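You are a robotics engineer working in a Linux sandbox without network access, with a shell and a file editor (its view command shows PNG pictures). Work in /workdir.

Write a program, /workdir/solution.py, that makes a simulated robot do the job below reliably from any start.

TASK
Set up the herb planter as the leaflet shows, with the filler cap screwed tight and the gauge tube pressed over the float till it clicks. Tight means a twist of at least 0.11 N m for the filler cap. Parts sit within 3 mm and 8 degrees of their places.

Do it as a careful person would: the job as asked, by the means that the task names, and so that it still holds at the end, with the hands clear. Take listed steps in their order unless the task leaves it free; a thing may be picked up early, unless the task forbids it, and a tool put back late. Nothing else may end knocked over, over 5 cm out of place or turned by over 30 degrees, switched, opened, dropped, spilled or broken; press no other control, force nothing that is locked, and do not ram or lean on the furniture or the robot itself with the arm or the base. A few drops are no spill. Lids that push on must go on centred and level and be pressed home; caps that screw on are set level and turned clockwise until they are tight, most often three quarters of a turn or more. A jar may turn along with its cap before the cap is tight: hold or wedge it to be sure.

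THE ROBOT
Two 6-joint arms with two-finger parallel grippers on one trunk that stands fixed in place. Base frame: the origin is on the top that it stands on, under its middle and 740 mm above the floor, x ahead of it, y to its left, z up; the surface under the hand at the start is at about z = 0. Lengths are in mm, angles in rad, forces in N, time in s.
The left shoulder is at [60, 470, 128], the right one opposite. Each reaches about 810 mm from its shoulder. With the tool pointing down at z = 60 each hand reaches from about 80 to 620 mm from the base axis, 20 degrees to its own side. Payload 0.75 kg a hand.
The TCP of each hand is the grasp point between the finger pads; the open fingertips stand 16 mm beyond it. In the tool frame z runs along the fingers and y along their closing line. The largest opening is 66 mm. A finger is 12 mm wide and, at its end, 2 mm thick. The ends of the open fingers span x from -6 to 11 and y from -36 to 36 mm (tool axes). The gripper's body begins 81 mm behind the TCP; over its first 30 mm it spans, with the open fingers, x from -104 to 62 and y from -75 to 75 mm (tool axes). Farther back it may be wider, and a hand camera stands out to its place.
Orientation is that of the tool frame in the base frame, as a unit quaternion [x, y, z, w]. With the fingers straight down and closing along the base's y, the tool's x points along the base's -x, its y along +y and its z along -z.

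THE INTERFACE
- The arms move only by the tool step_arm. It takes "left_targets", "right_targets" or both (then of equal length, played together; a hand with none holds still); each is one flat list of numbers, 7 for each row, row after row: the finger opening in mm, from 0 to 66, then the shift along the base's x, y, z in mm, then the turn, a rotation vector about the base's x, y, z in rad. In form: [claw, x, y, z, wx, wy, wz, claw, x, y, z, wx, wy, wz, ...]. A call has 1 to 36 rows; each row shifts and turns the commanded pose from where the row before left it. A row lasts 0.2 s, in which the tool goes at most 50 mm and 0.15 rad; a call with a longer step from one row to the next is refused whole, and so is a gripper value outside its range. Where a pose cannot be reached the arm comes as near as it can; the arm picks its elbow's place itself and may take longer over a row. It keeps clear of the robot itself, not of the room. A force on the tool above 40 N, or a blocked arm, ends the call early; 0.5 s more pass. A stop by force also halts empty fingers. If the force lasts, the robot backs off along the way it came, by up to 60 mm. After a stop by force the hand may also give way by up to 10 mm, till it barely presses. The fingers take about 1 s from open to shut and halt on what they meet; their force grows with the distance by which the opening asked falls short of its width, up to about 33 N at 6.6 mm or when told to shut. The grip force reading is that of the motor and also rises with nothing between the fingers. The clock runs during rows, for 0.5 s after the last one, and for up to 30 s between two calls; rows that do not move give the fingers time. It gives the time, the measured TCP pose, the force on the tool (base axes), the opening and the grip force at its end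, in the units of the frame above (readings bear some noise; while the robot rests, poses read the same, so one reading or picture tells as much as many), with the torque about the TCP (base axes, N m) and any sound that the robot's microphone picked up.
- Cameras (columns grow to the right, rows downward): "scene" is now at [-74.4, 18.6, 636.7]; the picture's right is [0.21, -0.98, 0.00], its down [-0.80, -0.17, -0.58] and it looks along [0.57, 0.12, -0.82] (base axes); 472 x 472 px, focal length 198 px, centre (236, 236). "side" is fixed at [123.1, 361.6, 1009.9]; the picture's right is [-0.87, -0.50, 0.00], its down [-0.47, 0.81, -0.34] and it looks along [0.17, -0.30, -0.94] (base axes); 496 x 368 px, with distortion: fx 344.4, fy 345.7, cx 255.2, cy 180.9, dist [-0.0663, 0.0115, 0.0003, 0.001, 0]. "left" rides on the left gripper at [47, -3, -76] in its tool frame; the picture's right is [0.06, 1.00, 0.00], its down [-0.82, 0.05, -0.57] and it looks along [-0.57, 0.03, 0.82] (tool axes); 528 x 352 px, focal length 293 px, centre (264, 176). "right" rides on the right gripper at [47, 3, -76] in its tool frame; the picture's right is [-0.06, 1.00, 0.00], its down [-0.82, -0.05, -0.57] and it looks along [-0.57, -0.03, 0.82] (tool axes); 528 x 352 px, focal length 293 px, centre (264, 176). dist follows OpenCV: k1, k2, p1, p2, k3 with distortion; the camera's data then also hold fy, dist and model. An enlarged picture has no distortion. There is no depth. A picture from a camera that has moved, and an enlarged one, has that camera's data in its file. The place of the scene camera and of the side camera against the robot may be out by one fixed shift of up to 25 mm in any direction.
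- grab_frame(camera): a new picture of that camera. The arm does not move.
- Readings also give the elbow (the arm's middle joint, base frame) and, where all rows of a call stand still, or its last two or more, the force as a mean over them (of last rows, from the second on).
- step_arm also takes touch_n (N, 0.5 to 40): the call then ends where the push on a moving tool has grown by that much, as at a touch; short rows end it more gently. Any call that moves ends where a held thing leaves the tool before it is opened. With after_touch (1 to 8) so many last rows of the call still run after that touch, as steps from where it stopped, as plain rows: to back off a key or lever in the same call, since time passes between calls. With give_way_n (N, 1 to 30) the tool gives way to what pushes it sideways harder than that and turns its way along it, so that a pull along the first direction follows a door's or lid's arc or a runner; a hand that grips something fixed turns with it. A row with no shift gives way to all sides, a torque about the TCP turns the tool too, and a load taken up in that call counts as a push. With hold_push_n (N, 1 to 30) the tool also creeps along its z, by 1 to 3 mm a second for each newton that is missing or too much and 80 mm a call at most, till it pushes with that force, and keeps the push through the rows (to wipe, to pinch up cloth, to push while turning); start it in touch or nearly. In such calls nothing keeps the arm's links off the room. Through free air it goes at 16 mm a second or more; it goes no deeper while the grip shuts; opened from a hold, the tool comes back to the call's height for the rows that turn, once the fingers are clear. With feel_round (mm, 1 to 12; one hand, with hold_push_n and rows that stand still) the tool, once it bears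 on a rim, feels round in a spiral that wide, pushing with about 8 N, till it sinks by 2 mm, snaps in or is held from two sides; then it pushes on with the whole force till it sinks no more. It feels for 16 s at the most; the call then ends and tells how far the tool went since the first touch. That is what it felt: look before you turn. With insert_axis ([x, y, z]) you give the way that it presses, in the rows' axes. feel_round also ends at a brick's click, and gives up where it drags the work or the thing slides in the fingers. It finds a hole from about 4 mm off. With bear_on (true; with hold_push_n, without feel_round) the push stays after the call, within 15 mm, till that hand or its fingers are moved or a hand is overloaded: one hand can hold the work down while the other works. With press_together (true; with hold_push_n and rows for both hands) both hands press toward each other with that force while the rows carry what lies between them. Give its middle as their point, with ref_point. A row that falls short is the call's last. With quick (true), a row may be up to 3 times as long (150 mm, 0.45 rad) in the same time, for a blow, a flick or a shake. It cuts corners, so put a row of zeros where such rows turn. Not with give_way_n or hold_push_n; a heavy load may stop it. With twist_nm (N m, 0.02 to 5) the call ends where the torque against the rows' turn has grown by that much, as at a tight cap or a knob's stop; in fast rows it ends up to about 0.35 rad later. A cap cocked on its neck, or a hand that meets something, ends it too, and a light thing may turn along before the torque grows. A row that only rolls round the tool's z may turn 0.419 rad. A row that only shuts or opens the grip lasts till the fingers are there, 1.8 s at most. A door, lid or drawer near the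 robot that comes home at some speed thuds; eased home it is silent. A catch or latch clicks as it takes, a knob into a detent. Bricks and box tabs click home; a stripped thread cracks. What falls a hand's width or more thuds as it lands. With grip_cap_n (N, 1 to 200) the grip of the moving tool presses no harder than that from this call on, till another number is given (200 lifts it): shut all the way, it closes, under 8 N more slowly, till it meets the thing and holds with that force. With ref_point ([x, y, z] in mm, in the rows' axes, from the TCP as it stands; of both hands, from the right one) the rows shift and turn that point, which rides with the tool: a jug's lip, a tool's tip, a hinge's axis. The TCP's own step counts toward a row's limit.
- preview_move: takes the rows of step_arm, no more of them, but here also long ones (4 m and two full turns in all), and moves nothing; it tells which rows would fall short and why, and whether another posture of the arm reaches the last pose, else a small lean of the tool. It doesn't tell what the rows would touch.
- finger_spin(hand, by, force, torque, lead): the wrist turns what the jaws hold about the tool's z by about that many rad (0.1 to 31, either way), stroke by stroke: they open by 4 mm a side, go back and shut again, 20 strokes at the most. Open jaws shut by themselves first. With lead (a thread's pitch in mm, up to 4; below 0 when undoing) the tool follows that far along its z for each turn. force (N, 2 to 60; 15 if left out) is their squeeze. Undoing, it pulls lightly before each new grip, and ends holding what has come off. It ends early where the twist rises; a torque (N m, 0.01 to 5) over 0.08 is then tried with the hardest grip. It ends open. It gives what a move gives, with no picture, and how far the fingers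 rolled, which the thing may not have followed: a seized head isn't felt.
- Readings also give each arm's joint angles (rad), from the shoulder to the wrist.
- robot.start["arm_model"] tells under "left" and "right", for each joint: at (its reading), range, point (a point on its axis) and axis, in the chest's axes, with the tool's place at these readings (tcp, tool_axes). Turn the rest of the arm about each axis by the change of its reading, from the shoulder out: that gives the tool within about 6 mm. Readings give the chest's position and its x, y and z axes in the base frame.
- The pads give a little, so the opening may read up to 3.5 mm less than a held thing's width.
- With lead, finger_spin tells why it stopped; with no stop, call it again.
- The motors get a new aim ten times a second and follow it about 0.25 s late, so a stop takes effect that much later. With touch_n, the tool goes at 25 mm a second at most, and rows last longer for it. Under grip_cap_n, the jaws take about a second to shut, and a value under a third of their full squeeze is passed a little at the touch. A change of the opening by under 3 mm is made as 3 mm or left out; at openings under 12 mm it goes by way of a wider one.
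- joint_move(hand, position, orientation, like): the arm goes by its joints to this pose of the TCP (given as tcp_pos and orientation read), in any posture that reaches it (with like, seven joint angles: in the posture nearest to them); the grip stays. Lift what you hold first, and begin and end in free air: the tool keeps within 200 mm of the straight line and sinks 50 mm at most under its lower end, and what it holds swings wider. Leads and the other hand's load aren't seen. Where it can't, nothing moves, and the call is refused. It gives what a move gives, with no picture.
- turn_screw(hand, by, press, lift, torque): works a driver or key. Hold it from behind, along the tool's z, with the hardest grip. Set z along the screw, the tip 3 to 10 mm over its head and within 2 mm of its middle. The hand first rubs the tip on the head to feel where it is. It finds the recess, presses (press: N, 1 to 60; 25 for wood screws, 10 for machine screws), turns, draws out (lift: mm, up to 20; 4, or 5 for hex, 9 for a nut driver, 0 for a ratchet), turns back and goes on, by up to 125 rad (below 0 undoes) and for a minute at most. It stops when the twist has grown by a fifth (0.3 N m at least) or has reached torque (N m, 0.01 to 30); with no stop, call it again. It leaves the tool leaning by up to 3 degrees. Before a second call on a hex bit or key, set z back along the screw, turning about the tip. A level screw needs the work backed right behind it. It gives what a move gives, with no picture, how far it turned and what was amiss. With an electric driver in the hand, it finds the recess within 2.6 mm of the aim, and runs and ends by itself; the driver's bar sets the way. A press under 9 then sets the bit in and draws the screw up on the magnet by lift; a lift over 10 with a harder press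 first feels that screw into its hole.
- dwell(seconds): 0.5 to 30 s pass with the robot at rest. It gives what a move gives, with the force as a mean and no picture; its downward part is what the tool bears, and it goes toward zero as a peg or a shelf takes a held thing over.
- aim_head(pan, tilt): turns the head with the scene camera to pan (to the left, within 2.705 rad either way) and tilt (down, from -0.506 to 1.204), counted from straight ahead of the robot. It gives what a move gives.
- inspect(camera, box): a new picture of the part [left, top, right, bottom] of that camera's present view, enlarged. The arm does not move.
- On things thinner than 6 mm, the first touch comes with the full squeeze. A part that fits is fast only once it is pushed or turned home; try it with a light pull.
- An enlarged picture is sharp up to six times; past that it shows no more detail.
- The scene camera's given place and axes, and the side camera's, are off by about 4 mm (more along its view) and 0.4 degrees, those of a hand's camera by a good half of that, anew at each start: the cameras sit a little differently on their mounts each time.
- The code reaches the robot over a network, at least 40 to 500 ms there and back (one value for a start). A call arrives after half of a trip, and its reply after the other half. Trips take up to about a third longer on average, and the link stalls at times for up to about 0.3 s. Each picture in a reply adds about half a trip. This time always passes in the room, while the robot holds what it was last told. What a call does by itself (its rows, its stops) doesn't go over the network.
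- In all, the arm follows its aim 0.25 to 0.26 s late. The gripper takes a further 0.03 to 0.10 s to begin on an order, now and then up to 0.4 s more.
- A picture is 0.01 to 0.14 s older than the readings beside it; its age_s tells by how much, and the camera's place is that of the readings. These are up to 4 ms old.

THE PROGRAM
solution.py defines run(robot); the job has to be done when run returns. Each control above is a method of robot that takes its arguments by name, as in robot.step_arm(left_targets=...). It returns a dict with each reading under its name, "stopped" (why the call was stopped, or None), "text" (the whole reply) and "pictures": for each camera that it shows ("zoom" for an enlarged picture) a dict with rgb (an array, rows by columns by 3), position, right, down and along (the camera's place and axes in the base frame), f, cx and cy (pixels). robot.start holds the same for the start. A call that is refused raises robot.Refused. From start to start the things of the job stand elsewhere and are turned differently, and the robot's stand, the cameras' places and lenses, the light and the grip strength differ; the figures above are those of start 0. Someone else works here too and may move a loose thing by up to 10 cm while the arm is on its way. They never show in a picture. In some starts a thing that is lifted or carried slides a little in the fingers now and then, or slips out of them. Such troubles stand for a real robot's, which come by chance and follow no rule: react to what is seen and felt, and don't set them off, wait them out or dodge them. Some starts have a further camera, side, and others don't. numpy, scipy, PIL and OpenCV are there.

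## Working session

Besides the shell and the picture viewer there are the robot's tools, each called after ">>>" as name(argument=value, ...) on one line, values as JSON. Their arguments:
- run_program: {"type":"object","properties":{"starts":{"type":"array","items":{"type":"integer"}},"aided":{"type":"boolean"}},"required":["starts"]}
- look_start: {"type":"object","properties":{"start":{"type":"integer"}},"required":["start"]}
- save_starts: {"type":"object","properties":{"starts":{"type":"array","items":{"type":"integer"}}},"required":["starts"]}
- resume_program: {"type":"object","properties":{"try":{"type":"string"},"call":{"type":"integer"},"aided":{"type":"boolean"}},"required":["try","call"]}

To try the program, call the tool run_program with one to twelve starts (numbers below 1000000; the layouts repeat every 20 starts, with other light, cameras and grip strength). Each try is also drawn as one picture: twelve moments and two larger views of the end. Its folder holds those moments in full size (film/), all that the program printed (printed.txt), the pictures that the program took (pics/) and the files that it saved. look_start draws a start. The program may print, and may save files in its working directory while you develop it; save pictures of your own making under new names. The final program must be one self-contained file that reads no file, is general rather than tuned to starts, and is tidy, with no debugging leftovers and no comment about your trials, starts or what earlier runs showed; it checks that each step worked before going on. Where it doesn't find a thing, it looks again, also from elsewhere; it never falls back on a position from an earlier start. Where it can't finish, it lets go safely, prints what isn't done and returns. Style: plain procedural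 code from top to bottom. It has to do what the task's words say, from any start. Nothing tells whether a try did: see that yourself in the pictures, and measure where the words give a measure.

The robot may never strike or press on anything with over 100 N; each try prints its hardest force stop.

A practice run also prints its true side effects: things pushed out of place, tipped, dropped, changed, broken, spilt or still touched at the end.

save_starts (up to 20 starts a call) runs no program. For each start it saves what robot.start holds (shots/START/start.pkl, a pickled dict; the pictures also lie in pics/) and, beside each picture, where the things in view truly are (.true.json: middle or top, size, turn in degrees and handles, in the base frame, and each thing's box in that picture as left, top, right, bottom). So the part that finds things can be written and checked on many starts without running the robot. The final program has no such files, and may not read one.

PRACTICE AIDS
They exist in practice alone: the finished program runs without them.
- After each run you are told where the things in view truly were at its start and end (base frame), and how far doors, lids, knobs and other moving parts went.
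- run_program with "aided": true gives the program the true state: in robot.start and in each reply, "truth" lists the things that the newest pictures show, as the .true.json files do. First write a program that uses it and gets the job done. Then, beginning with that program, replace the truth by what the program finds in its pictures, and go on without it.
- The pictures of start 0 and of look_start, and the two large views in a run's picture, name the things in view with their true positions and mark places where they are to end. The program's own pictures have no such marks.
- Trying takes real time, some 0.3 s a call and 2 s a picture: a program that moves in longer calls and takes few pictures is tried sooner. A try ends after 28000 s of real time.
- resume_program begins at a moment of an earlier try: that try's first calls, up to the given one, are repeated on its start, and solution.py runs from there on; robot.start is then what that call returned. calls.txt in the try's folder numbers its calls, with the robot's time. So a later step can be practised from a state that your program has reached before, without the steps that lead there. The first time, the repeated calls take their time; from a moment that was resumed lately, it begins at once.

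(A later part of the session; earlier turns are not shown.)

```bash
cd /workdir; wc -l dev/src/*; cat dev/build.sh
```

```text
  111 dev/src/01_head.py
   79 dev/src/02_shapes.py
  200 dev/src/03_state.py
  240 dev/src/04_vision.py
  156 dev/src/05_motion.py
  189 dev/src/06_find.py
  128 dev/src/07_plan.py
  290 dev/src/08_handle.py
 1393 total
#!/bin/bash
# build.sh [dev tail file]: concatenates dev/src into solution.py (plus an optional dev-only tail)
cd /workdir; cat dev/src/*.py > dev/core.py; cat dev/core.py $@ > solution.py; python3 -m py_compile solution.py
```

```bash
cd /workdir; cat dev/src/01* dev/src/02* dev/src/03*
```

```text
"""Sets up the herb planter as its leaflet shows: cap, pots, markers, cloches, float, gauge tube.

Every thing has a small shape model whose outline is fitted to the pictures. One Kalman filter
holds the poses of the things and the errors of the arms and cameras. Lengths are in mm, angles
in rad, and poses are 4 x 4 matrices; a thing's origin is the middle of its foot.
"""
import cv2
import numpy as np
from scipy.spatial import ConvexHull

HANDS = ("left", "right")
UP = np.array([0.0, 0.0, 1.0])

# The leaflet, in the planter's axes: x runs toward the two necks, y toward the marker slots.
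COLOURS = ("orange", "blue", "yellow")
STEPS = ("cap", "orange pot", "blue pot", "yellow pot", "orange marker", "blue marker", "yellow marker",
         "cloche 1", "cloche 2", "cloche 3", "float", "tube")
BAYS = (-105.0, -35.0, 35.0)
HOLE_Y, SLOT_Y = -16.0, 37.0
NECK, COLLAR = (110.0, -26.0), (110.0, 29.0)
DECK, SLOT_TOP, NECK_TOP, COLLAR_TOP = 56.0, 70.0, 66.0, 64.0
TRAY_FLOOR = 5.0
LEAD, STROKE, TWIST = 3.0, 1.5, 0.17

# For each kind: radius and height, and the share of its outline that a picture needs to show.
# For the parts also: width and force of the grip, height of the fingertips on the part, and the
# heights of its foot where it clears its place, where it passes the rim and where it comes to rest.
KINDS = {
    "planter": dict(radius=155, height=70, need=0.56),
    "leaflet": dict(radius=250, height=265, need=0.4),
    "cap": dict(radius=16, height=16.3, need=0.44, width=32, force=200, hold=4, entry=66, rim=66, rest=62.4),
    "pot": dict(radius=24.5, height=60, need=0.5, width=49, force=11, hold=36, entry=56, rim=56, rest=22),
    "marker": dict(radius=19, height=80, need=0.55, width=5.5, force=200, hold=62, entry=70, rim=70, rest=56),
    "cloche": dict(radius=28.5, height=64, need=0.42, width=15, force=15, hold=53, entry=82, rim=68, rest=56),
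    "float": dict(radius=8, height=59, need=0.5, width=12, force=11, hold=44, entry=64, rim=57, rest=44),
    "tube": dict(radius=11, height=66, need=0.26, width=22, force=15, hold=49, entry=103, rim=64, rest=57),
}
VAGUE = {"cloche": 4.0, "tube": 1.5, "cap": 2.0}
FOOTPRINTS = {"planter": ((0, 0), (145, 56)), "leaflet": ((400, 0), (400, 210))}

# The arms: joints in use, half the dead band that friction gives each, its sag, and its give for 1 N mm.
JOINTS = [0, 1, 3, 4, 5, 6]
DEAD_BAND = np.array([1.5, 11.0, 6.0, 2.5, 3.5, 2.0]) * 1e-3
SAG = np.array([0.0, 12.0, 8.0, 10.0, 10.0, 0.0]) * 1e-3
GIVE = np.array([4.0, 3.5, 3.6, 8.0, 8.0, 8.0]) * 1e-6
OPEN, FINGERTIP = 66.0, 16.0
PAD = np.array([0.5, 0.0, 11.0])


class Trouble(Exception):
    """A step did not work out."""


# ---------------------------------------------------------------- geometry

def turn(vector):
    return cv2.Rodrigues(np.array(vector, float))[0]


def pose(place, axes=np.eye(3)):
    frame = np.eye(4)
    frame[:3, :3], frame[:3, 3] = axes, place
    return frame


def upright(place, yaw):
    return pose(place, turn(yaw * UP))


def inverse(frame):
    return pose(-frame[:3, 3] @ frame[:3, :3], frame[:3, :3].T)


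def apply(frame, points):
    return np.asarray(points, float) @ frame[:3, :3].T + frame[:3, 3]


def shifted(frame, shift):
    return pose(frame[:3, 3] + shift, frame[:3, :3])


def nudged(frame, step):
    """The pose shifted by step[:3] and turned about its own origin by step[3:]."""
    return pose(frame[:3, 3] + step[:3], turn(step[3:]) @ frame[:3, :3])


def gap(target, frame):
    """The step that nudges frame onto target."""
    axes = target[:3, :3] @ frame[:3, :3].T
    spin = (axes - axes.T)[[2, 0, 1], [1, 2, 0]] / 2
    if np.trace(axes) < 2.9999:
        spin = cv2.Rodrigues(axes)[0].ravel()
    return np.concatenate([target[:3, 3] - frame[:3, 3], spin])


def length(vector):
    return np.linalg.norm(vector, axis=-1)


def wrap(angle):
    return (angle + np.pi) % (2 * np.pi) - np.pi


def heading(vector):
    return np.arctan2(vector[1], vector[0])


def lean(frame):
    return np.arccos(np.clip(frame[2, 2], -1, 1))


# ---------------------------------------------------------------- shapes

def lathe(*profile, at=(0.0, 0.0)):
    """Corners of a round body from its (radius, height) pairs."""
    angles = np.linspace(0, 2 * np.pi, 40, endpoint=False)
    return np.vstack([np.c_[at[0] + r * np.cos(angles), at[1] + r * np.sin(angles), np.full(40, z)]
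                      for r, z in profile])


def block(half_x, half_y, *heights, at=(0.0, 0.0)):
    """Points round the edges of a box."""
    steps = np.linspace(-1, 1, 15)
    rim = [(x, y) for x in steps for y in steps if max(abs(x), abs(y)) == 1]
    return np.array([(at[0] + x * half_x, at[1] + y * half_y, z) for z in heights for x, y in rim])


def piece(corners, cue=None, role="solid", samples=48):
    """A convex piece. A solid hides what is behind it; a hole, a ring and glass do not."""
    made = dict(corners=corners, cue=cue, role=role, samples=samples)
    if role == "solid":
        made["planes"] = np.unique(ConvexHull(corners).equations.round(4), axis=0)
        made["middle"] = corners.mean(0)
        made["reach"] = length(corners - made["middle"]).max()
    return made


def shape(kind, colour=None):
    if kind == "cap":
        return [piece(lathe((16.15, 0.0), (16.15, 14.9), (14.9, 16.25)), "knurl", samples=90)]
    if kind == "pot":
        return [piece(lathe((24.65, 33.8), (24.7, 45.2), (23.9, 46.2)), colour, samples=90),
                piece(lathe((17.2, 0.0), (23.0, 33.8)), colour, samples=80),
                piece(lathe((21.3, 46.2)), colour, "hole"),
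                piece(lathe((9, 52), (15, 56), (15, 60)), role="glass")]
    if kind == "marker":
        return [piece(block(18.6, 2.9, 56.8, 79.8), colour, samples=70),
                piece(block(6.78, 2.82, 0.0, 57.8), colour, samples=110)]
    if kind == "cloche":
        return [piece(lathe((7.35, 51.1), (7.9, 63.2), (6.9, 64.2)), "green", samples=70),
                piece(lathe((28.0, 2.2)), "band", "ring", samples=70),
                piece(lathe((28.15, 1), (27.5, 32), (27.1, 39), (25.2, 45), (19.9, 49), (10, 51)), "dome", "glass", 90)]
    if kind == "float":
        return [piece(lathe((6.3, 44.0), (6.3, 54.7), (3.3, 59.0)), "red", samples=70),
                piece(lathe((8.0, 0.3), (8.0, 17.5), (4.3, 22.2)), "cork", samples=60),
                piece(lathe((2.6, 21), (2.6, 44)))]
    if kind == "tube":
        return ([piece(lathe((11.4, z)), "line", "ring") for z in (33.9, 46.3, 58.6)]
                + [piece(lathe((11.3, 63.7)), "band", "ring"),
                   piece(lathe((11.2, 0.0), (11.2, 65.3)), "glass", "glass", samples=60)])
    if kind == "leaflet":
        sheet = [(depth + 0.577 * z, y, z) for depth in (0, 2) for y in np.linspace(-210, 210, 22)
                 for z in np.linspace(3, 263, 14)]
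        return [piece(np.array(sheet), "paper", samples=200)]
    pieces = [piece(block(145.05, 56.05, DECK - 5.7, DECK), "white", samples=220),
              piece(block(143, 54, 0, DECK - 6)),
              piece(lathe((7.7, NECK_TOP - 0.3), at=NECK), "white", "hole", samples=24),
              piece(lathe((11.25, COLLAR_TOP - 0.3), at=COLLAR), "white", "hole", samples=36),
              piece(lathe((11, DECK), (11, NECK_TOP - 0.5), at=NECK)),
              piece(lathe((14.5, DECK), (14.5, COLLAR_TOP - 0.5), at=COLLAR))]
    for x in BAYS:
        pieces += [piece(lathe((22, DECK), (22, DECK - 5.7), at=(x, HOLE_Y)), "white", "hole", samples=40),
                   piece(block(7.2, 3.2, SLOT_TOP, at=(x, SLOT_Y)), "white", "hole", samples=24),
                   piece(block(10.5, 6.5, DECK, SLOT_TOP - 0.2, at=(x, SLOT_Y)))]
    return pieces


def gripper_shape(opening):
    """Fingers, their slides and the gripper's body, in tool axes."""
    finger = np.array([(6.9, 0.36, 17.06), (-2.47, -0.03, 16.15), (6.9, 2.05, 17.06), (-2.47, 2.05, 16.15),
                       (16.88, 4.67, -30), (-19.37, 4.67, -30), (16.88, 20.8, -30), (-19.37, 26.77, -30)])
    root = block(22, 13, -81, -29, at=(-1, 18))
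    slide = block(21, 18, -81, -36, at=(6, 24))
    pieces = [piece(block(83, 75, -200, -82, at=(-21, 0)))]
    for side in (-1, 1):
        for corners, cue in ((finger, "black"), (root, None), (slide, None)):
            pieces.append(piece((corners + [0, opening / 2, 0]) * [1, side, 1], cue, samples=140))
    return pieces


# ---------------------------------------------------------------- what is known

# An arm's share of the filter: joint offsets, flex, stand, camera mount, and this posture's play.
OFFSET, FLEX, STAND, MOUNT, PLAY = (np.arange(6) + 6 * k for k in range(5))
ARM_DOUBT = np.array([0.015, 0.025, 0.025, 0.04, 0.04, 0.07] + [0.01, 0.015, 0.04, 0.04, 0.03, 0.03]
                     + [0.7] * 3 + [0.002] * 3 + [2.5] * 3 + [0.005] * 3 + [0.0006] * 6)


def camera_axes(picture):
    u, _, v = np.linalg.svd(np.c_[picture["right"], picture["down"], picture["along"]])
    return pose(picture["position"], u @ v)


def new_arm(start, hand, first):
    model = start["arm_model"][hand]
    points = np.array(model["point"])[JOINTS]
    signs = np.where([1, 0, 0, 1, 0, 1], np.sign(model["axis"][0][2]), 1.0)
    upper = points[2] - points[1]
    outward = turn(signs[0] * model["at"][0] * UP)[:, 0]
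    tool = pose(start[hand + "_tcp_pos"], np.array(model["tool_axes"]).T)
    return dict(slots=first + np.arange(30), signs=signs, limits=np.array(model["range"])[JOINTS],
                shoulder=points[1] + np.round(start["chest position"]), upper=length(upper),
                bend=np.arctan2(upper @ outward, upper[2]) - model["at"][1],
                fore=length(points[4] - points[2]), wrist=length(model["tcp"] - points[4]),
                mount=inverse(tool) @ camera_axes(start["pictures"][hand]),
                wound=np.zeros(6), push=0.0, grip=OPEN, parked=False)


def new_world(robot):
    start = robot.start
    world = dict(robot=robot, things={}, white={}, scene=np.arange(60, 66),
                 arms={hand: new_arm(start, hand, 30 * k) for k, hand in enumerate(HANDS)},
                 lens=dict(start["pictures"]))
    listed = [(kind, kind, None) for kind in ("planter", "leaflet", "cap", "float", "tube")]
    for number, colour in enumerate(COLOURS, 1):
        listed += [(colour + " pot", "pot", colour), (colour + " marker", "marker", colour),
                   (f"cloche {number}", "cloche", None)]
    for k, (name, kind, colour) in enumerate(listed):
        world["things"][name] = dict(KINDS[kind], name=name, kind=kind, pieces=shape(kind, colour),
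                                     slots=66 + 6 * k + np.arange(6), pose=None, on=None, fast=False, turned=0.0,
                                     grips=[], in_holder=kind in ("marker", "float", "tube"))
    doubt = np.concatenate([ARM_DOUBT, ARM_DOUBT, [13] * 3, [0.008] * 3, np.zeros(6 * len(listed))])
    world["state"], world["cov"] = np.zeros(len(doubt)), np.diag(doubt ** 2)
    take_readings(world, start)
    for arm in world["arms"].values():
        arm["goal"] = arm["joints"]
    return world


def take_readings(world, reply):
    world["reply"] = reply
    for hand, arm in world["arms"].items():
        joints = np.array(reply[hand + "_joint angles"])[JOINTS] * arm["signs"]
        frame, rates = forward(arm, joints)
        rest = reply[hand + "_tcp_pos"] - frame[:3, 3]
        arm["joints"] = joints + rates[:3].T @ np.linalg.solve(rates[:3] @ rates[:3].T + 1e5 * np.eye(3), rest)
        arm["opening"] = reply[hand + "_width"]


def forward(arm, joints):
    """The tool's pose at these joint angles, and how it changes with each of them."""
    waist = turn(joints[0] * UP)
    side = waist[:, 1]
    fore = turn((joints[1] + joints[2]) * side) @ waist
    rolled = fore @ turn(joints[3] * UP)
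    axes = rolled @ turn([0, joints[4], 0]) @ turn(joints[5] * UP)
    elbow = arm["shoulder"] + arm["upper"] * turn((joints[1] + arm["bend"]) * side)[:, 2]
    wrist = elbow + arm["fore"] * fore[:, 2]
    tcp = wrist + arm["wrist"] * axes[:, 2]
    spins = np.array([UP, side, side, fore[:, 2], rolled[:, 1], axes[:, 2]])
    levers = tcp - np.array([arm["shoulder"], arm["shoulder"], elbow, wrist, wrist, wrist])
    return pose(tcp, axes), np.vstack([np.cross(spins, levers).T, spins.T])


def backward(arm, frame):
    """Joint angles for a tool pose, elbow up; a pose too far off gives a stretched arm."""
    reach = frame[:3, 3] - arm["wrist"] * frame[:3, 2] - arm["shoulder"]
    upper, fore = arm["upper"], arm["fore"]
    fold = np.arccos(np.clip((reach @ reach - upper ** 2 - fore ** 2) / (2 * upper * fore), -1, 1))
    pitch = np.arctan2(length(reach[:2]), reach[2]) - np.arctan2(fore * np.sin(fold), upper + fore * np.cos(fold))
    rest = (turn(heading(reach) * UP) @ turn([0, pitch + fold, 0])).T @ frame[:3, :3]
    return np.array([heading(reach), pitch - arm["bend"], fold + arm["bend"], heading(rest[:, 2]),
                     lean(rest), np.arctan2(rest[2, 1], -rest[2, 0])])


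def loads(frame, rates, offset=(0, 0, -120)):
    """How hard a weight at this point of the tool pulls on each joint, for a lever of 300 mm."""
    return -(rates[2] + np.cross(rates[3:].T, frame[:3, :3] @ offset)[:, 2]) / 300


def tool_pose(world, hand, joints=None, state=None):
    """Where the tool truly is at these readings."""
    arm = world["arms"][hand]
    joints = arm["joints"] if joints is None else joints
    errors = (world["state"] if state is None else state)[arm["slots"]]
    frame, rates = forward(arm, joints)
    weight = loads(frame, rates)
    bent = joints + errors[OFFSET] + errors[PLAY]
    bent[1:5] += errors[FLEX[:4]] * weight[1:5]
    bent[3:5] += errors[FLEX[4:]] * (loads(frame, rates, (-30, 0, -120)) - weight)[3:5]
    return nudged(pose(arm["shoulder"]), errors[STAND]) @ shifted(forward(arm, bent)[0], -arm["shoulder"])


def joints_for(world, hand, frame):
    """The readings at which the tool truly has this pose."""
    arm = world["arms"][hand]
    wanted = backward(arm, frame)
    joints = wanted.copy()
    for _ in range(3):
        joints += wrap(wanted - backward(arm, tool_pose(world, hand, joints)))
    return joints


def camera_pose(world, camera, state=None):
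    state = world["state"] if state is None else state
    if camera == "scene":
        return nudged(camera_axes(world["lens"]["scene"]), state[world["scene"]])
    return tool_pose(world, camera, state=state) @ mount_pose(world, camera, state)


def mount_pose(world, hand, state):
    arm = world["arms"][hand]
    return nudged(arm["mount"], state[arm["slots"][MOUNT]])


def own_pose(world, thing, state=None):
    """A thing's pose on what bears it: the table, the planter or a hand."""
    state = world["state"] if state is None else state
    return nudged(thing["pose"], state[thing["slots"]]) if len(thing["slots"]) else thing["pose"]


def thing_pose(world, thing, state=None):
    frame = own_pose(world, thing, state)
    if thing["on"] in HANDS:
        return tool_pose(world, thing["on"], state=state) @ frame
    if thing["on"] == "planter":
        return own_pose(world, world["things"]["planter"], state) @ frame
    return frame


def forget(world, slots, doubt):
    world["state"][slots] = 0
    world["cov"][slots, :] = 0
    world["cov"][:, slots] = 0
    loosen(world, slots, doubt)


def loosen(world, slots, doubt):
    """Adds doubt: a list of deviations, or a matrix whose columns are independent errors."""
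    doubt = np.diag(doubt) if np.ndim(doubt) == 1 else doubt
    world["cov"][np.ix_(slots, slots)] += doubt @ doubt.T


def assume(world, thing, on, frame, doubt):
    thing["on"], thing["pose"] = on, frame
    forget(world, thing["slots"], doubt)


def seen_from(world, camera, thing, state):
    """A thing's pose in a camera's axes, and how it changes with the state."""
    def relative(values):
        if thing["on"] == camera:
            return inverse(mount_pose(world, camera, values)) @ own_pose(world, thing, values)
        return inverse(camera_pose(world, camera, values)) @ thing_pose(world, thing, values)

    shares = {"scene": world["scene"], "planter": world["things"]["planter"]["slots"], None: [],
              **{hand: arm["slots"] for hand, arm in world["arms"].items()}}
    frame, rates = relative(state), np.zeros((6, len(state)))
    for slot in {*thing["slots"], *shares[camera], *shares[thing["on"]]}:
        moved = state.copy()
        moved[slot] += 1e-4
        rates[:, slot] = gap(relative(moved), frame) / 1e-4
    return frame, rates


def absorb(world, camera, thing, fit, limit=np.inf):
    """Kalman update from a fitted outline; a fit that is too much of a surprise is left out."""
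    state, cov = world["state"], world["cov"]
    size = max(thing["radius"], thing["height"] / 2)
    flaws = np.c_[np.diag([0.08] * 3 + [0.12 / size] * 3), np.append(fit["frame"][:3, 3], [0] * 3) * 0.2 / size]
    flaws = VAGUE.get(thing["kind"], 1.0) * fit["rows"] @ flaws
    noise = np.eye(6) + flaws @ flaws.T
    guess = state
    for _ in range(3):
        frame, rates = seen_from(world, camera, thing, guess)
        rates = fit["rows"] @ rates
        news = rates @ (guess - state) - fit["rest"] - fit["rows"] @ gap(frame, fit["frame"])
        spread = np.linalg.inv(rates @ cov @ rates.T + noise)
        gain = cov @ rates.T @ spread
        guess, before = state + gain @ news, guess
        if np.abs(guess - before).max() < 0.5:
            break
    fit["surprise"] = news @ spread @ news
    if fit["surprise"] > limit:
        return False
    keep = np.eye(len(state)) - gain @ rates
    world["state"], world["cov"] = guess, keep @ cov @ keep.T + gain @ noise @ gain.T
    return True
```

```bash
cd /workdir; cat dev/src/04* dev/src/05*
```

```text
# ---------------------------------------------------------------- outlines in pictures

# For each cue: the mix of red, green and blue that stands out, a good contrast in that mix, the
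# half width of a ring (0 for an edge), the outline's roughness, and the test for its colour.
CUES = {
    "white": ((0, 0.3, 0.7), 30, 0, 0.11, lambda r, g, b: (b > 0.6 * r) & (r > 0.75 * g) & (b > 40)),
    "paper": ((-1, 0, 1), 14, 0, 0.11, lambda r, g, b: (b > 0.72 * r) & (r > 0.9 * g) & (b > 40)),
    "black": ((-2, 0, 1), 60, 0, 0.11, lambda r, g, b: r < 150),
    "knurl": ((-0.4, -0.4, -0.2), 24, 0, 0.28, lambda r, g, b: (r < 85) & (r < 1.45 * b + 10) & (g < 1.25 * r + 4)),
    "orange": ((1, -1, 0), 22, 0, 0.11, lambda r, g, b: (g < 0.6 * r) & (g > 0.2 * r) & (b < 0.42 * r) & (r > 30)),
    "yellow": ((0, 1, -1), 25, 0, 0.11, lambda r, g, b: (b < 0.48 * g) & (g > 0.62 * r) & (g < 1.05 * r) & (r > 30)),
    "blue": ((-1, 0, 1), 25, 0, 0.11, lambda r, g, b: (b > 1.4 * r + 4) & (b > 1.1 * g)),
    "red": ((1, -1, 0), 35, 0, 0.14, lambda r, g, b: (g < 0.42 * r) & (b > 0.4 * g) & (r > 25)),
    "green": ((-1, 1, 0), 12, 0, 0.16, lambda r, g, b: (g > 1.18 * r) & (b > 0.65 * g) & (b < 1.1 * g) & (g > 22)),
    "cork": ((1, 0, -1), 20, 0, 0.16, lambda r, g, b: (r > 1.45 * b) & (g > 0.5 * r)),
    "glass": ((-2, 1, 0), 14, 0, 0.11, lambda r, g, b: g > 0.7 * r),
    "dome": ((-1.5, 0.5, 0), 18, 0, 0.25, lambda r, g, b: (r < 1.5 * g) & (g > 22)),
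    "band": ((-2, 1.2, 0), 12, 2.4, 0.3, lambda r, g, b: g > 0.8 * r),
    "line": ((-1, -0.5, 1), 10, 1.2, 0.18, lambda r, g, b: b > 0.4 * r),
}


def take_view(world, camera, point=None, radius=None):
    """A picture, enlarged to this radius round a point if one is given."""
    robot, lens = world["robot"], world["lens"][camera]
    size = np.array(lens["rgb"].shape[1::-1])
    share = 1.0
    if point is not None:
        point = apply(inverse(camera_pose(world, camera)), point)
        share = np.clip(2 * radius * lens["f"] / max(point[2], 1) / size[1], 1 / 6, 1)
    if share > 0.9:
        picture = robot.grab_frame(camera=camera)["pictures"][camera]
    else:
        corner = np.clip(pixels(lens, point) - share * size / 2, 0, size * (1 - share))
        box = [int(v) for v in (*corner, *(corner + share * size))]
        picture = robot.inspect(camera=camera, box=box)["pictures"]["zoom"]
    return dict(picture, camera=camera, cues={})


def pixels(view, points):
    return points[..., :2] / np.maximum(points[..., 2:], 1) * view["f"] + [view["cx"] - 0.5, view["cy"] - 0.5]


def sample(image, places):
    places = places.astype(np.float32)
    return cv2.remap(image, places[..., 0], places[..., 1], cv2.INTER_LINEAR, borderMode=cv2.BORDER_REPLICATE)


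def cue_images(world, view, cue, blur):
    """The picture in the cue's mix of colours, and a weight where it has the cue's colour, larger in shade."""
    if (cue, blur) not in view["cues"]:
        rgb = cv2.GaussianBlur(view["rgb"].astype(np.float32), (0, 0), 0.8) / world["white"].get(view["camera"], 1)
        mix, *_, test = CUES[cue]
        fits = test(*rgb.transpose(2, 0, 1)) / np.clip(cv2.blur(rgb.max(2), (11, 11)) / 110 + 0.15, 0.45, 1)
        fits[[0, -1]] = fits[:, [0, -1]] = 0
        view["cues"][cue, blur] = cv2.GaussianBlur(rgb @ np.float32(mix), (0, 0), blur + 0.01), fits
    return view["cues"][cue, blur]


def gripper(world, hand):
    arm = world["arms"][hand]
    if abs(arm.get("shaped", -1) - arm["opening"]) > 0.15:
        arm["shaped"], arm["pieces"] = arm["opening"], gripper_shape(arm["opening"])
    return dict(name=hand, kind="gripper", pieces=arm["pieces"], slots=[], pose=np.eye(4), on=hand, in_holder=False,
                radius=40.0, height=0.0, need=0.8)


def hidden(solid, eye, points, margin, beyond=1.0):
    """Which lines of sight from the eye to the points pass through the solid, grown by a margin."""
    rays = points - eye
    result = length(np.cross(solid["middle"] - eye, rays)) < (solid["reach"] + 3) * length(rays)
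    if result.any():
        slope = rays[result] @ solid["planes"][:, :3].T + 1e-9
        cross = (margin - solid["planes"] @ np.append(eye, 1)) / slope
        enter = np.where(slope < 0, cross, 0).max(1)
        result[result] = enter < np.minimum(np.where(slope > 0, cross, beyond).min(1), beyond)
    return result


def piece_outline(part, frame, eye):
    """Points along a piece's outline (own axes) and their outward normals in the picture."""
    corners = part["corners"]
    if part["role"] == "hole" and corners[0, 2] != corners[-1, 2]:
        top, bottom = np.split(corners, 2)
        corners = np.where((((eye - top) * (top - top.mean(0))).sum(1) > 0)[:, None], top, bottom)
    seen = apply(frame, corners)
    corners, seen = corners[seen[:, 2] > 8], seen[seen[:, 2] > 8]
    if len(seen) < 4:
        return np.zeros((0, 3)), np.zeros((0, 2))
    flat = seen[:, :2] / seen[:, 2:]
    begin = cv2.convexHull((flat * 1000).astype(np.float32), returnPoints=False).ravel()
    end = np.roll(begin, -1)
    spans = length(corners[end] - corners[begin]) + 1e-9
    along = (np.arange(part["samples"]) + 0.5) / part["samples"] * spans.sum()
    edge = np.searchsorted(np.cumsum(spans), along)
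    back = ((np.cumsum(spans)[edge] - along) / spans[edge])[:, None]
    normals = (flat[end] - flat[begin])[edge] @ [[0, -1], [1, 0]]
    normals *= (-1 if part["role"] == "hole" else 1) / (length(normals)[:, None] + 1e-12)
    return back * corners[begin[edge]] + (1 - back) * corners[end[edge]], normals


def outline(view, thing, frame, screens=()):
    """The visible outline of a thing at this pose in the camera's axes: (cue, points, normals) each."""
    eye = inverse(frame)[:3, 3]
    parts = [part for part in thing["pieces"] if part["cue"]]
    traced = [piece_outline(part, frame, eye) for part in parts]
    points, normals = (np.vstack(arrays) for arrays in zip(*traced))
    owner = np.repeat(np.arange(len(parts)), [len(found) for found, _ in traced])
    cues = np.array([part["cue"] for part in parts])[owner]
    keep = points[:, 2] > (24 if thing["in_holder"] else -25)
    facing = np.abs((points * (eye - points))[:, :2].sum(1)) > 0.5 * length(points[:, :2]) * length((eye - points)[:, :2])
    keep &= facing | np.array([part["role"] != "ring" for part in parts])[owner]
    for solid in thing["pieces"]:
        if solid["role"] == "solid":
            other = np.array([part is not solid and part["role"] != "hole" for part in parts])[owner]
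            alike = other & (cues == solid["cue"])
            keep[other] &= ~hidden(solid, eye, points[other], -0.2)
            keep[alike] &= ~hidden(solid, eye, points[alike], 0.3, 3.0)
    for solid, placed in screens:
        keep[keep] = ~hidden(solid, placed[:3, 3], apply(placed @ frame, points[keep]), 1.0)
    if screens:
        places = pixels(view, apply(frame, points))
        keep &= ((places > 4) & (places < np.array(view["rgb"].shape[1::-1]) - 5)).all(1)
    return [(cue, points[keep & (cues == cue)], normals[keep & (cues == cue)]) for cue in sorted(set(cues[keep]))]


def screens_for(world, camera, thing):
    """The solids that may hide a thing, each with the camera's pose in its axes."""
    eye = camera_pose(world, camera)
    screens = []
    for other in [*world["things"].values(), *(gripper(world, hand) for hand in HANDS)]:
        if other["name"] != thing["name"] and other["pose"] is not None:
            placed = inverse(thing_pose(world, other)) @ eye
            screens += [(part, placed) for part in other["pieces"] if part["role"] == "solid"]
    return screens


def response(world, view, cue, places, normals, scale, span):
    """How well the cue shows at these pixels, 1 for a good contrast; scale is in pixels a mm."""
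    contrast, ring = CUES[cue][1:3]
    image, fits = cue_images(world, view, cue, int(ring * scale / 2) / 2)
    step = normals * max(span, ring * scale)
    inner, outer = sample(image, places - step), sample(image, places + step)
    if ring:
        rise = sample(image, places) - (inner + outer) / 2 - np.abs(inner - outer) / 2
        return rise * sample(fits, places) / contrast
    return (inner - outer) * sample(fits, places - step - normals) / contrast


def slide(world, view, thing, frame, shifts, step, screens=()):
    """Tries the outline at each shift (camera axes); gives score and pose of the best two that lie apart."""
    scores, count = np.zeros(len(shifts)), 0
    for cue, points, normals in outline(view, thing, frame, screens):
        seen = apply(frame, points[::2])
        scale = view["f"] / np.median(seen[:, 2])
        places = pixels(view, seen + shifts[:, None])
        scores += np.clip(response(world, view, cue, places, normals[::2], scale, max(1.5, step * scale)), -0.5, 1).sum(1)
        count += len(seen)
    best = np.argmax(scores - 1e-3 * length(shifts))
    second = np.argmax(scores * (length(shifts - shifts[best]) > 6 * step))
    return [(scores[k] / (count + 5), shifted(frame, shifts[k])) for k in (best, second)]


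def grid(axes, reach, step):
    """Shifts over a square that two axes span."""
    ticks = np.arange(-int(reach / step), int(reach / step) + 1) * step
    return np.stack(np.meshgrid(ticks, ticks), -1).reshape(-1, 2) @ axes


def edges_near(world, view, traced, frame, reach):
    """For each point of an outline: the offset in pixels to its edge, that edge's strength,
    the offset's rate of change with the pose and with a swelling of the outline, and its noise."""
    found = []
    for cue, points, normals in traced:
        seen = apply(frame, points)
        scale = view["f"] / seen[:, 2]
        half = np.ceil(max(2.5, reach * np.median(scale)))
        ticks = np.arange(-half - 0.5, half + 0.6, 0.5)
        places = pixels(view, seen)[:, None] + normals[:, None] * ticks[:, None]
        values = response(world, view, cue, places, normals[:, None], np.median(scale), 1.5)
        peak = 1 + np.argmax((values * np.exp(-0.5 * (ticks / half) ** 2))[:, 1:-1], 1)
        for _ in range(2):
            near = np.take_along_axis(values, peak[:, None] + [-1, 0, 1], 1)
            peak = np.clip(peak + np.argmax(near, 1) - 1, 1, len(ticks) - 2)
        before, top, after = np.take_along_axis(values, peak[:, None] + [-1, 0, 1], 1).T
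        offsets = ticks[peak] + np.clip((before - after) / np.minimum(before - 2 * top + after, -1e-6), -1, 1) / 4
        across = np.c_[normals, -(normals * seen[:, :2]).sum(1) / seen[:, 2]] * scale[:, None]
        rates = np.c_[across, np.cross(seen - frame[:3, 3], across), 0.3 + 0.08 * scale]
        found.append((offsets, np.where(top >= np.maximum(before, after), top, 0), rates,
                      0.35 + scale * CUES[cue][3]))
    return [np.concatenate(column) for column in zip(*found)]


def fit_outline(world, view, thing, frame, prior, screens, reaches=(3.0, 2.0, 1.2, 0.8)):
    """Pulls a thing's outline onto the picture's edges. Gives the pose in the camera's axes,
    the share of the outline that is borne out, and what the picture tells about that pose."""
    stiffness = np.eye(7)
    stiffness[:6, :6] = np.linalg.inv(prior)
    first, swell = frame, 0.0
    for reach in reaches:
        traced = outline(view, thing, frame, screens)
        if sum(len(points) for _, points, _ in traced) < 14:
            return None
        offsets, strength, rates, sigma = edges_near(world, view, traced, frame, reach)
        tolerance = sigma * max(1.0, 1.2 * reach)
        offsets, step = offsets - swell * rates[:, 6], np.zeros(7)
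        for _ in range(6):
            weights = np.clip(2 * strength - 0.6, 0, 1) / (1 + ((offsets - rates @ step) / tolerance) ** 2) ** 2 / sigma ** 2
            step = np.linalg.solve(rates.T @ (rates * weights[:, None]) + stiffness,
                                   rates.T @ (weights * offsets) - stiffness @ np.append(gap(frame, first), swell))
        frame, swell = nudged(frame, step[:6]), swell + step[6]
    misses = rates @ step - offsets
    system = np.c_[rates[:, 6], rates[:, :6], misses] * np.sqrt(weights)[:, None]
    system = np.linalg.qr(np.vstack([system, [1, 0, 0, 0, 0, 0, 0, swell]]), mode="r")
    good = (strength > 0.35) & (np.abs(misses) < 1.5 * sigma)
    return dict(frame=frame, rows=system[1:7, 1:7], rest=system[1:7, 7], support=good.sum() / (len(good) + 4),
                count=good.sum())


def borne_out(thing, fit, clearly=False):
    return fit["support"] > thing["need"] + 0.12 * clearly and fit["count"] > 18


def fit_near(world, view, thing, slack=0.0):
    """Fits a thing near where it is believed to be, or up to slack farther off."""
    camera = view["camera"]
    frame, rates = seen_from(world, camera, thing, world["state"])
    prior = rates @ world["cov"] @ rates.T
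    screens = screens_for(world, camera, thing)
    reach = min(3.5 * np.sqrt(np.linalg.eigvalsh(prior[:3, :3])[-1]) + 2.5, 45) + slack
    step = max(0.8, reach / 28)
    axes = np.eye(3)[:2] if thing["on"] == camera else camera_pose(world, camera)[:2, :3]
    score, nearby = slide(world, view, thing, frame, grid(axes, reach, step), step, screens)[0]
    prior = 4 * prior + np.diag([0.3] * 3 + [0.003] * 3) ** 2
    prior[:3, :3] += 4 * axes.T @ axes
    reaches = (8.0, 5.0) if reach > 12 and thing["kind"] == "planter" else ()
    fit = score > 0.1 and fit_outline(world, view, thing, nearby, prior, screens, reaches + (3.0, 2.0, 1.2, 0.8))
    return fit if fit and borne_out(thing, fit, length(gap(fit["frame"], frame)[:3]) > 6) else None


# ---------------------------------------------------------------- moving

def command(world, control, **arguments):
    """Calls a control of the robot, takes in its readings and tells why it stopped, if it did."""
    before = {hand: arm["joints"] for hand, arm in world["arms"].items()}
    try:
        take_readings(world, getattr(world["robot"], control)(**arguments))
    except world["robot"].Refused as refusal:
        for arm in world["arms"].values():
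            let_be(arm)
        raise Trouble(refusal) from refusal
    for hand, arm in world["arms"].items():
        moved = np.abs(arm["joints"] - before[hand])
        forget(world, arm["slots"][PLAY[moved > 0.0007]], ARM_DOUBT[PLAY[moved > 0.0007]])
        loosen(world, arm["slots"][OFFSET], [0.0008 * min(moved.max(), 1)] * 6)
        if held_by(world, hand) and any(sound in str(world["reply"].get("heard")) for sound in ("click", "snap")):
            held_by(world, hand)["fast"] = True
    return world["reply"]["stopped"]


def aim_for(arm):
    """The pose to ask for so that the joints rest at their goal against friction, sag and a push downward."""
    frame, rates = forward(arm, arm["goal"])
    return forward(arm, arm["goal"] + arm["wound"] - SAG * loads(frame, rates) - GIVE * rates[2] * arm["push"])[0]


def play(world, hand, steps, **options):
    """Sends the steps as rows, and two more for the arm to come to rest; tells why it stopped, if it did."""
    arm, rows = world["arms"][hand], []
    arm["parked"] = False
    for step in [*steps, np.zeros(6), np.zeros(6)]:
        parts = int(max(length(step[:3]) / 49, length(step[3:]) / 0.148)) + 1
        rows += [[arm["grip"], *(step / parts)]] * parts
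    for first in range(0, len(rows), 36):
        stopped = command(world, "step_arm", **{hand + "_targets": np.ravel(rows[first:first + 36]).tolist()}, **options)
        if stopped or "hold_push_n" in options:
            let_be(arm)
            return stopped
    return None


def drive(world, hand, path, push=0.0):
    """Takes the joints along a path, a row for each point."""
    arm, steps = world["arms"][hand], []
    for joints in path:
        before = aim_for(arm)
        moving = np.abs(joints - arm["goal"]) > 0.0008
        arm["wound"] = np.where(moving, DEAD_BAND * np.sign(joints - arm["goal"]), arm["wound"])
        arm["goal"], arm["push"] = np.where(moving, joints, arm["goal"]), push
        steps.append(gap(aim_for(arm), before))
    stopped = play(world, hand, steps)
    if stopped:
        raise Trouble(stopped)


def relax(world, hand):
    """Takes the strain out of the arm where it stands."""
    arm = world["arms"][hand]
    before = aim_for(arm)
    let_be(arm)
    play(world, hand, [gap(aim_for(arm), before)])


def let_be(arm):
    """Takes the arm's present posture as its goal."""
    arm["goal"], arm["wound"], arm["push"] = arm["joints"], np.zeros(6), 0.0


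def joint_room(arm, joints):
    """How far the joints are from their limits and the elbow from being stretched."""
    return min((joints - arm["limits"][:, 0]).min(), (arm["limits"][:, 1] - joints).min(),
               joints[2] - arm["bend"] - 0.3, joints[4] - 0.2)


def line(world, hand, frame, pace=36.0, trust=1.0):
    """Moves the tool straight to a pose, by up to pace mm a row, with a soft start and end.
    The share trust of what it then falls short is taken for the arm's lasting lag."""
    arm = world["arms"][hand]
    first, last = arm["goal"], joints_for(world, hand, frame)
    if joint_room(arm, last) < -0.05:
        raise Trouble(f"the {hand} hand does not reach there")
    begin, end = forward(arm, first)[0], forward(arm, last)[0]
    step = gap(end, begin)
    count = int(max(length(step[:3]) / pace, length(step[3:]) / 0.125, np.abs(last - first).max() / 0.14)) + 2
    speeds = np.minimum(np.minimum(np.arange(1, count + 1) / 2, np.arange(count, 0, -1) / 3), 1)
    path = [backward(arm, pose(begin[:3, 3] + share * step[:3], forward(arm, first + share * (last - first))[0][:3, :3]))
            for share in np.cumsum(speeds) / speeds.sum()]
    drive(world, hand, path)
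    arm["goal"] = arm["goal"] + trust * (arm["joints"] - arm["goal"])


def settle(world, hand, frame, point=(0, 0, FINGERTIP), within=1.0):
    """Corrects the tool in free air till a point of it is in place."""
    for _ in range(4):
        here = tool_pose(world, hand)
        if length((apply(frame, point) - apply(here, point)) * [1, 1, 0.6]) < within and length(gap(frame, here)[3:]) < 0.02:
            break
        line(world, hand, frame, pace=10, trust=0.5)


def set_grip(world, hand, opening, force=200):
    arm = world["arms"][hand]
    arm["grip"] = float(min(opening, OPEN))
    play(world, hand, [np.zeros(6)], grip_cap_n=force)


def held_by(world, hand):
    return next((thing for thing in world["things"].values() if thing["on"] == hand), None)


def within_reach(arm, frame):
    """The pose, drawn in toward the shoulder as far as the arm needs."""
    reach = frame[:3, 3] - arm["wrist"] * frame[:3, 2] - arm["shoulder"]
    most = np.sqrt((0.965 * (arm["upper"] + arm["fore"])) ** 2 - reach[2] ** 2)
    return shifted(frame, reach * [1, 1, 0] * min(most / length(reach[:2]) - 1, 0))


def raised(world, hand, frame, below):
    """The pose lifted till all that hangs so far below the TCP passes over the things on the table."""
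    tops = [thing_pose(world, thing)[2, 3] + thing["height"] for thing in world["things"].values()
            if thing["pose"] is not None and thing["on"] not in HANDS and thing["kind"] != "leaflet"]
    return within_reach(world["arms"][hand], shifted(frame, UP * max(max(tops + [90]) + 22 + below - frame[2, 3], 0)))


def aloft(world, hand, frame):
    load = held_by(world, hand)
    return raised(world, hand, frame, length(own_pose(world, load)[:3, 3]) if load else FINGERTIP)


def travel(world, hand, frame):
    """Moves up, across and down to a pose."""
    for stop in (aloft(world, hand, tool_pose(world, hand)), aloft(world, hand, frame), frame):
        if length(gap(stop, tool_pose(world, hand)) * [1, 1, 1, 100, 100, 100]) > 8:
            line(world, hand, stop)


def tool_axes(yaw, tilt):
    """Fingers down, the camera looking toward the heading yaw, and the fingers tilted that way."""
    return turn(yaw * UP) @ np.diag([-1.0, 1, -1]) @ turn([0, -tilt, 0])


def park(world, hand):
    """Takes an empty hand aside, to where its camera watches the planter."""
    arm = world["arms"][hand]
    if arm["parked"]:
        return
    side = np.sign(arm["shoulder"][1])
    planter = world["things"]["planter"]
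    middle = np.array([350.0, 140 * side, 0]) if planter["pose"] is None else thing_pose(world, planter)[:3, 3]
    place = np.array([340, middle[1] + 400 * side, 250])
    travel(world, hand, pose(place, tool_axes(heading(middle - place), 0.5)))
    if arm["grip"] < OPEN:
        set_grip(world, hand, OPEN)
    arm["parked"] = True
```

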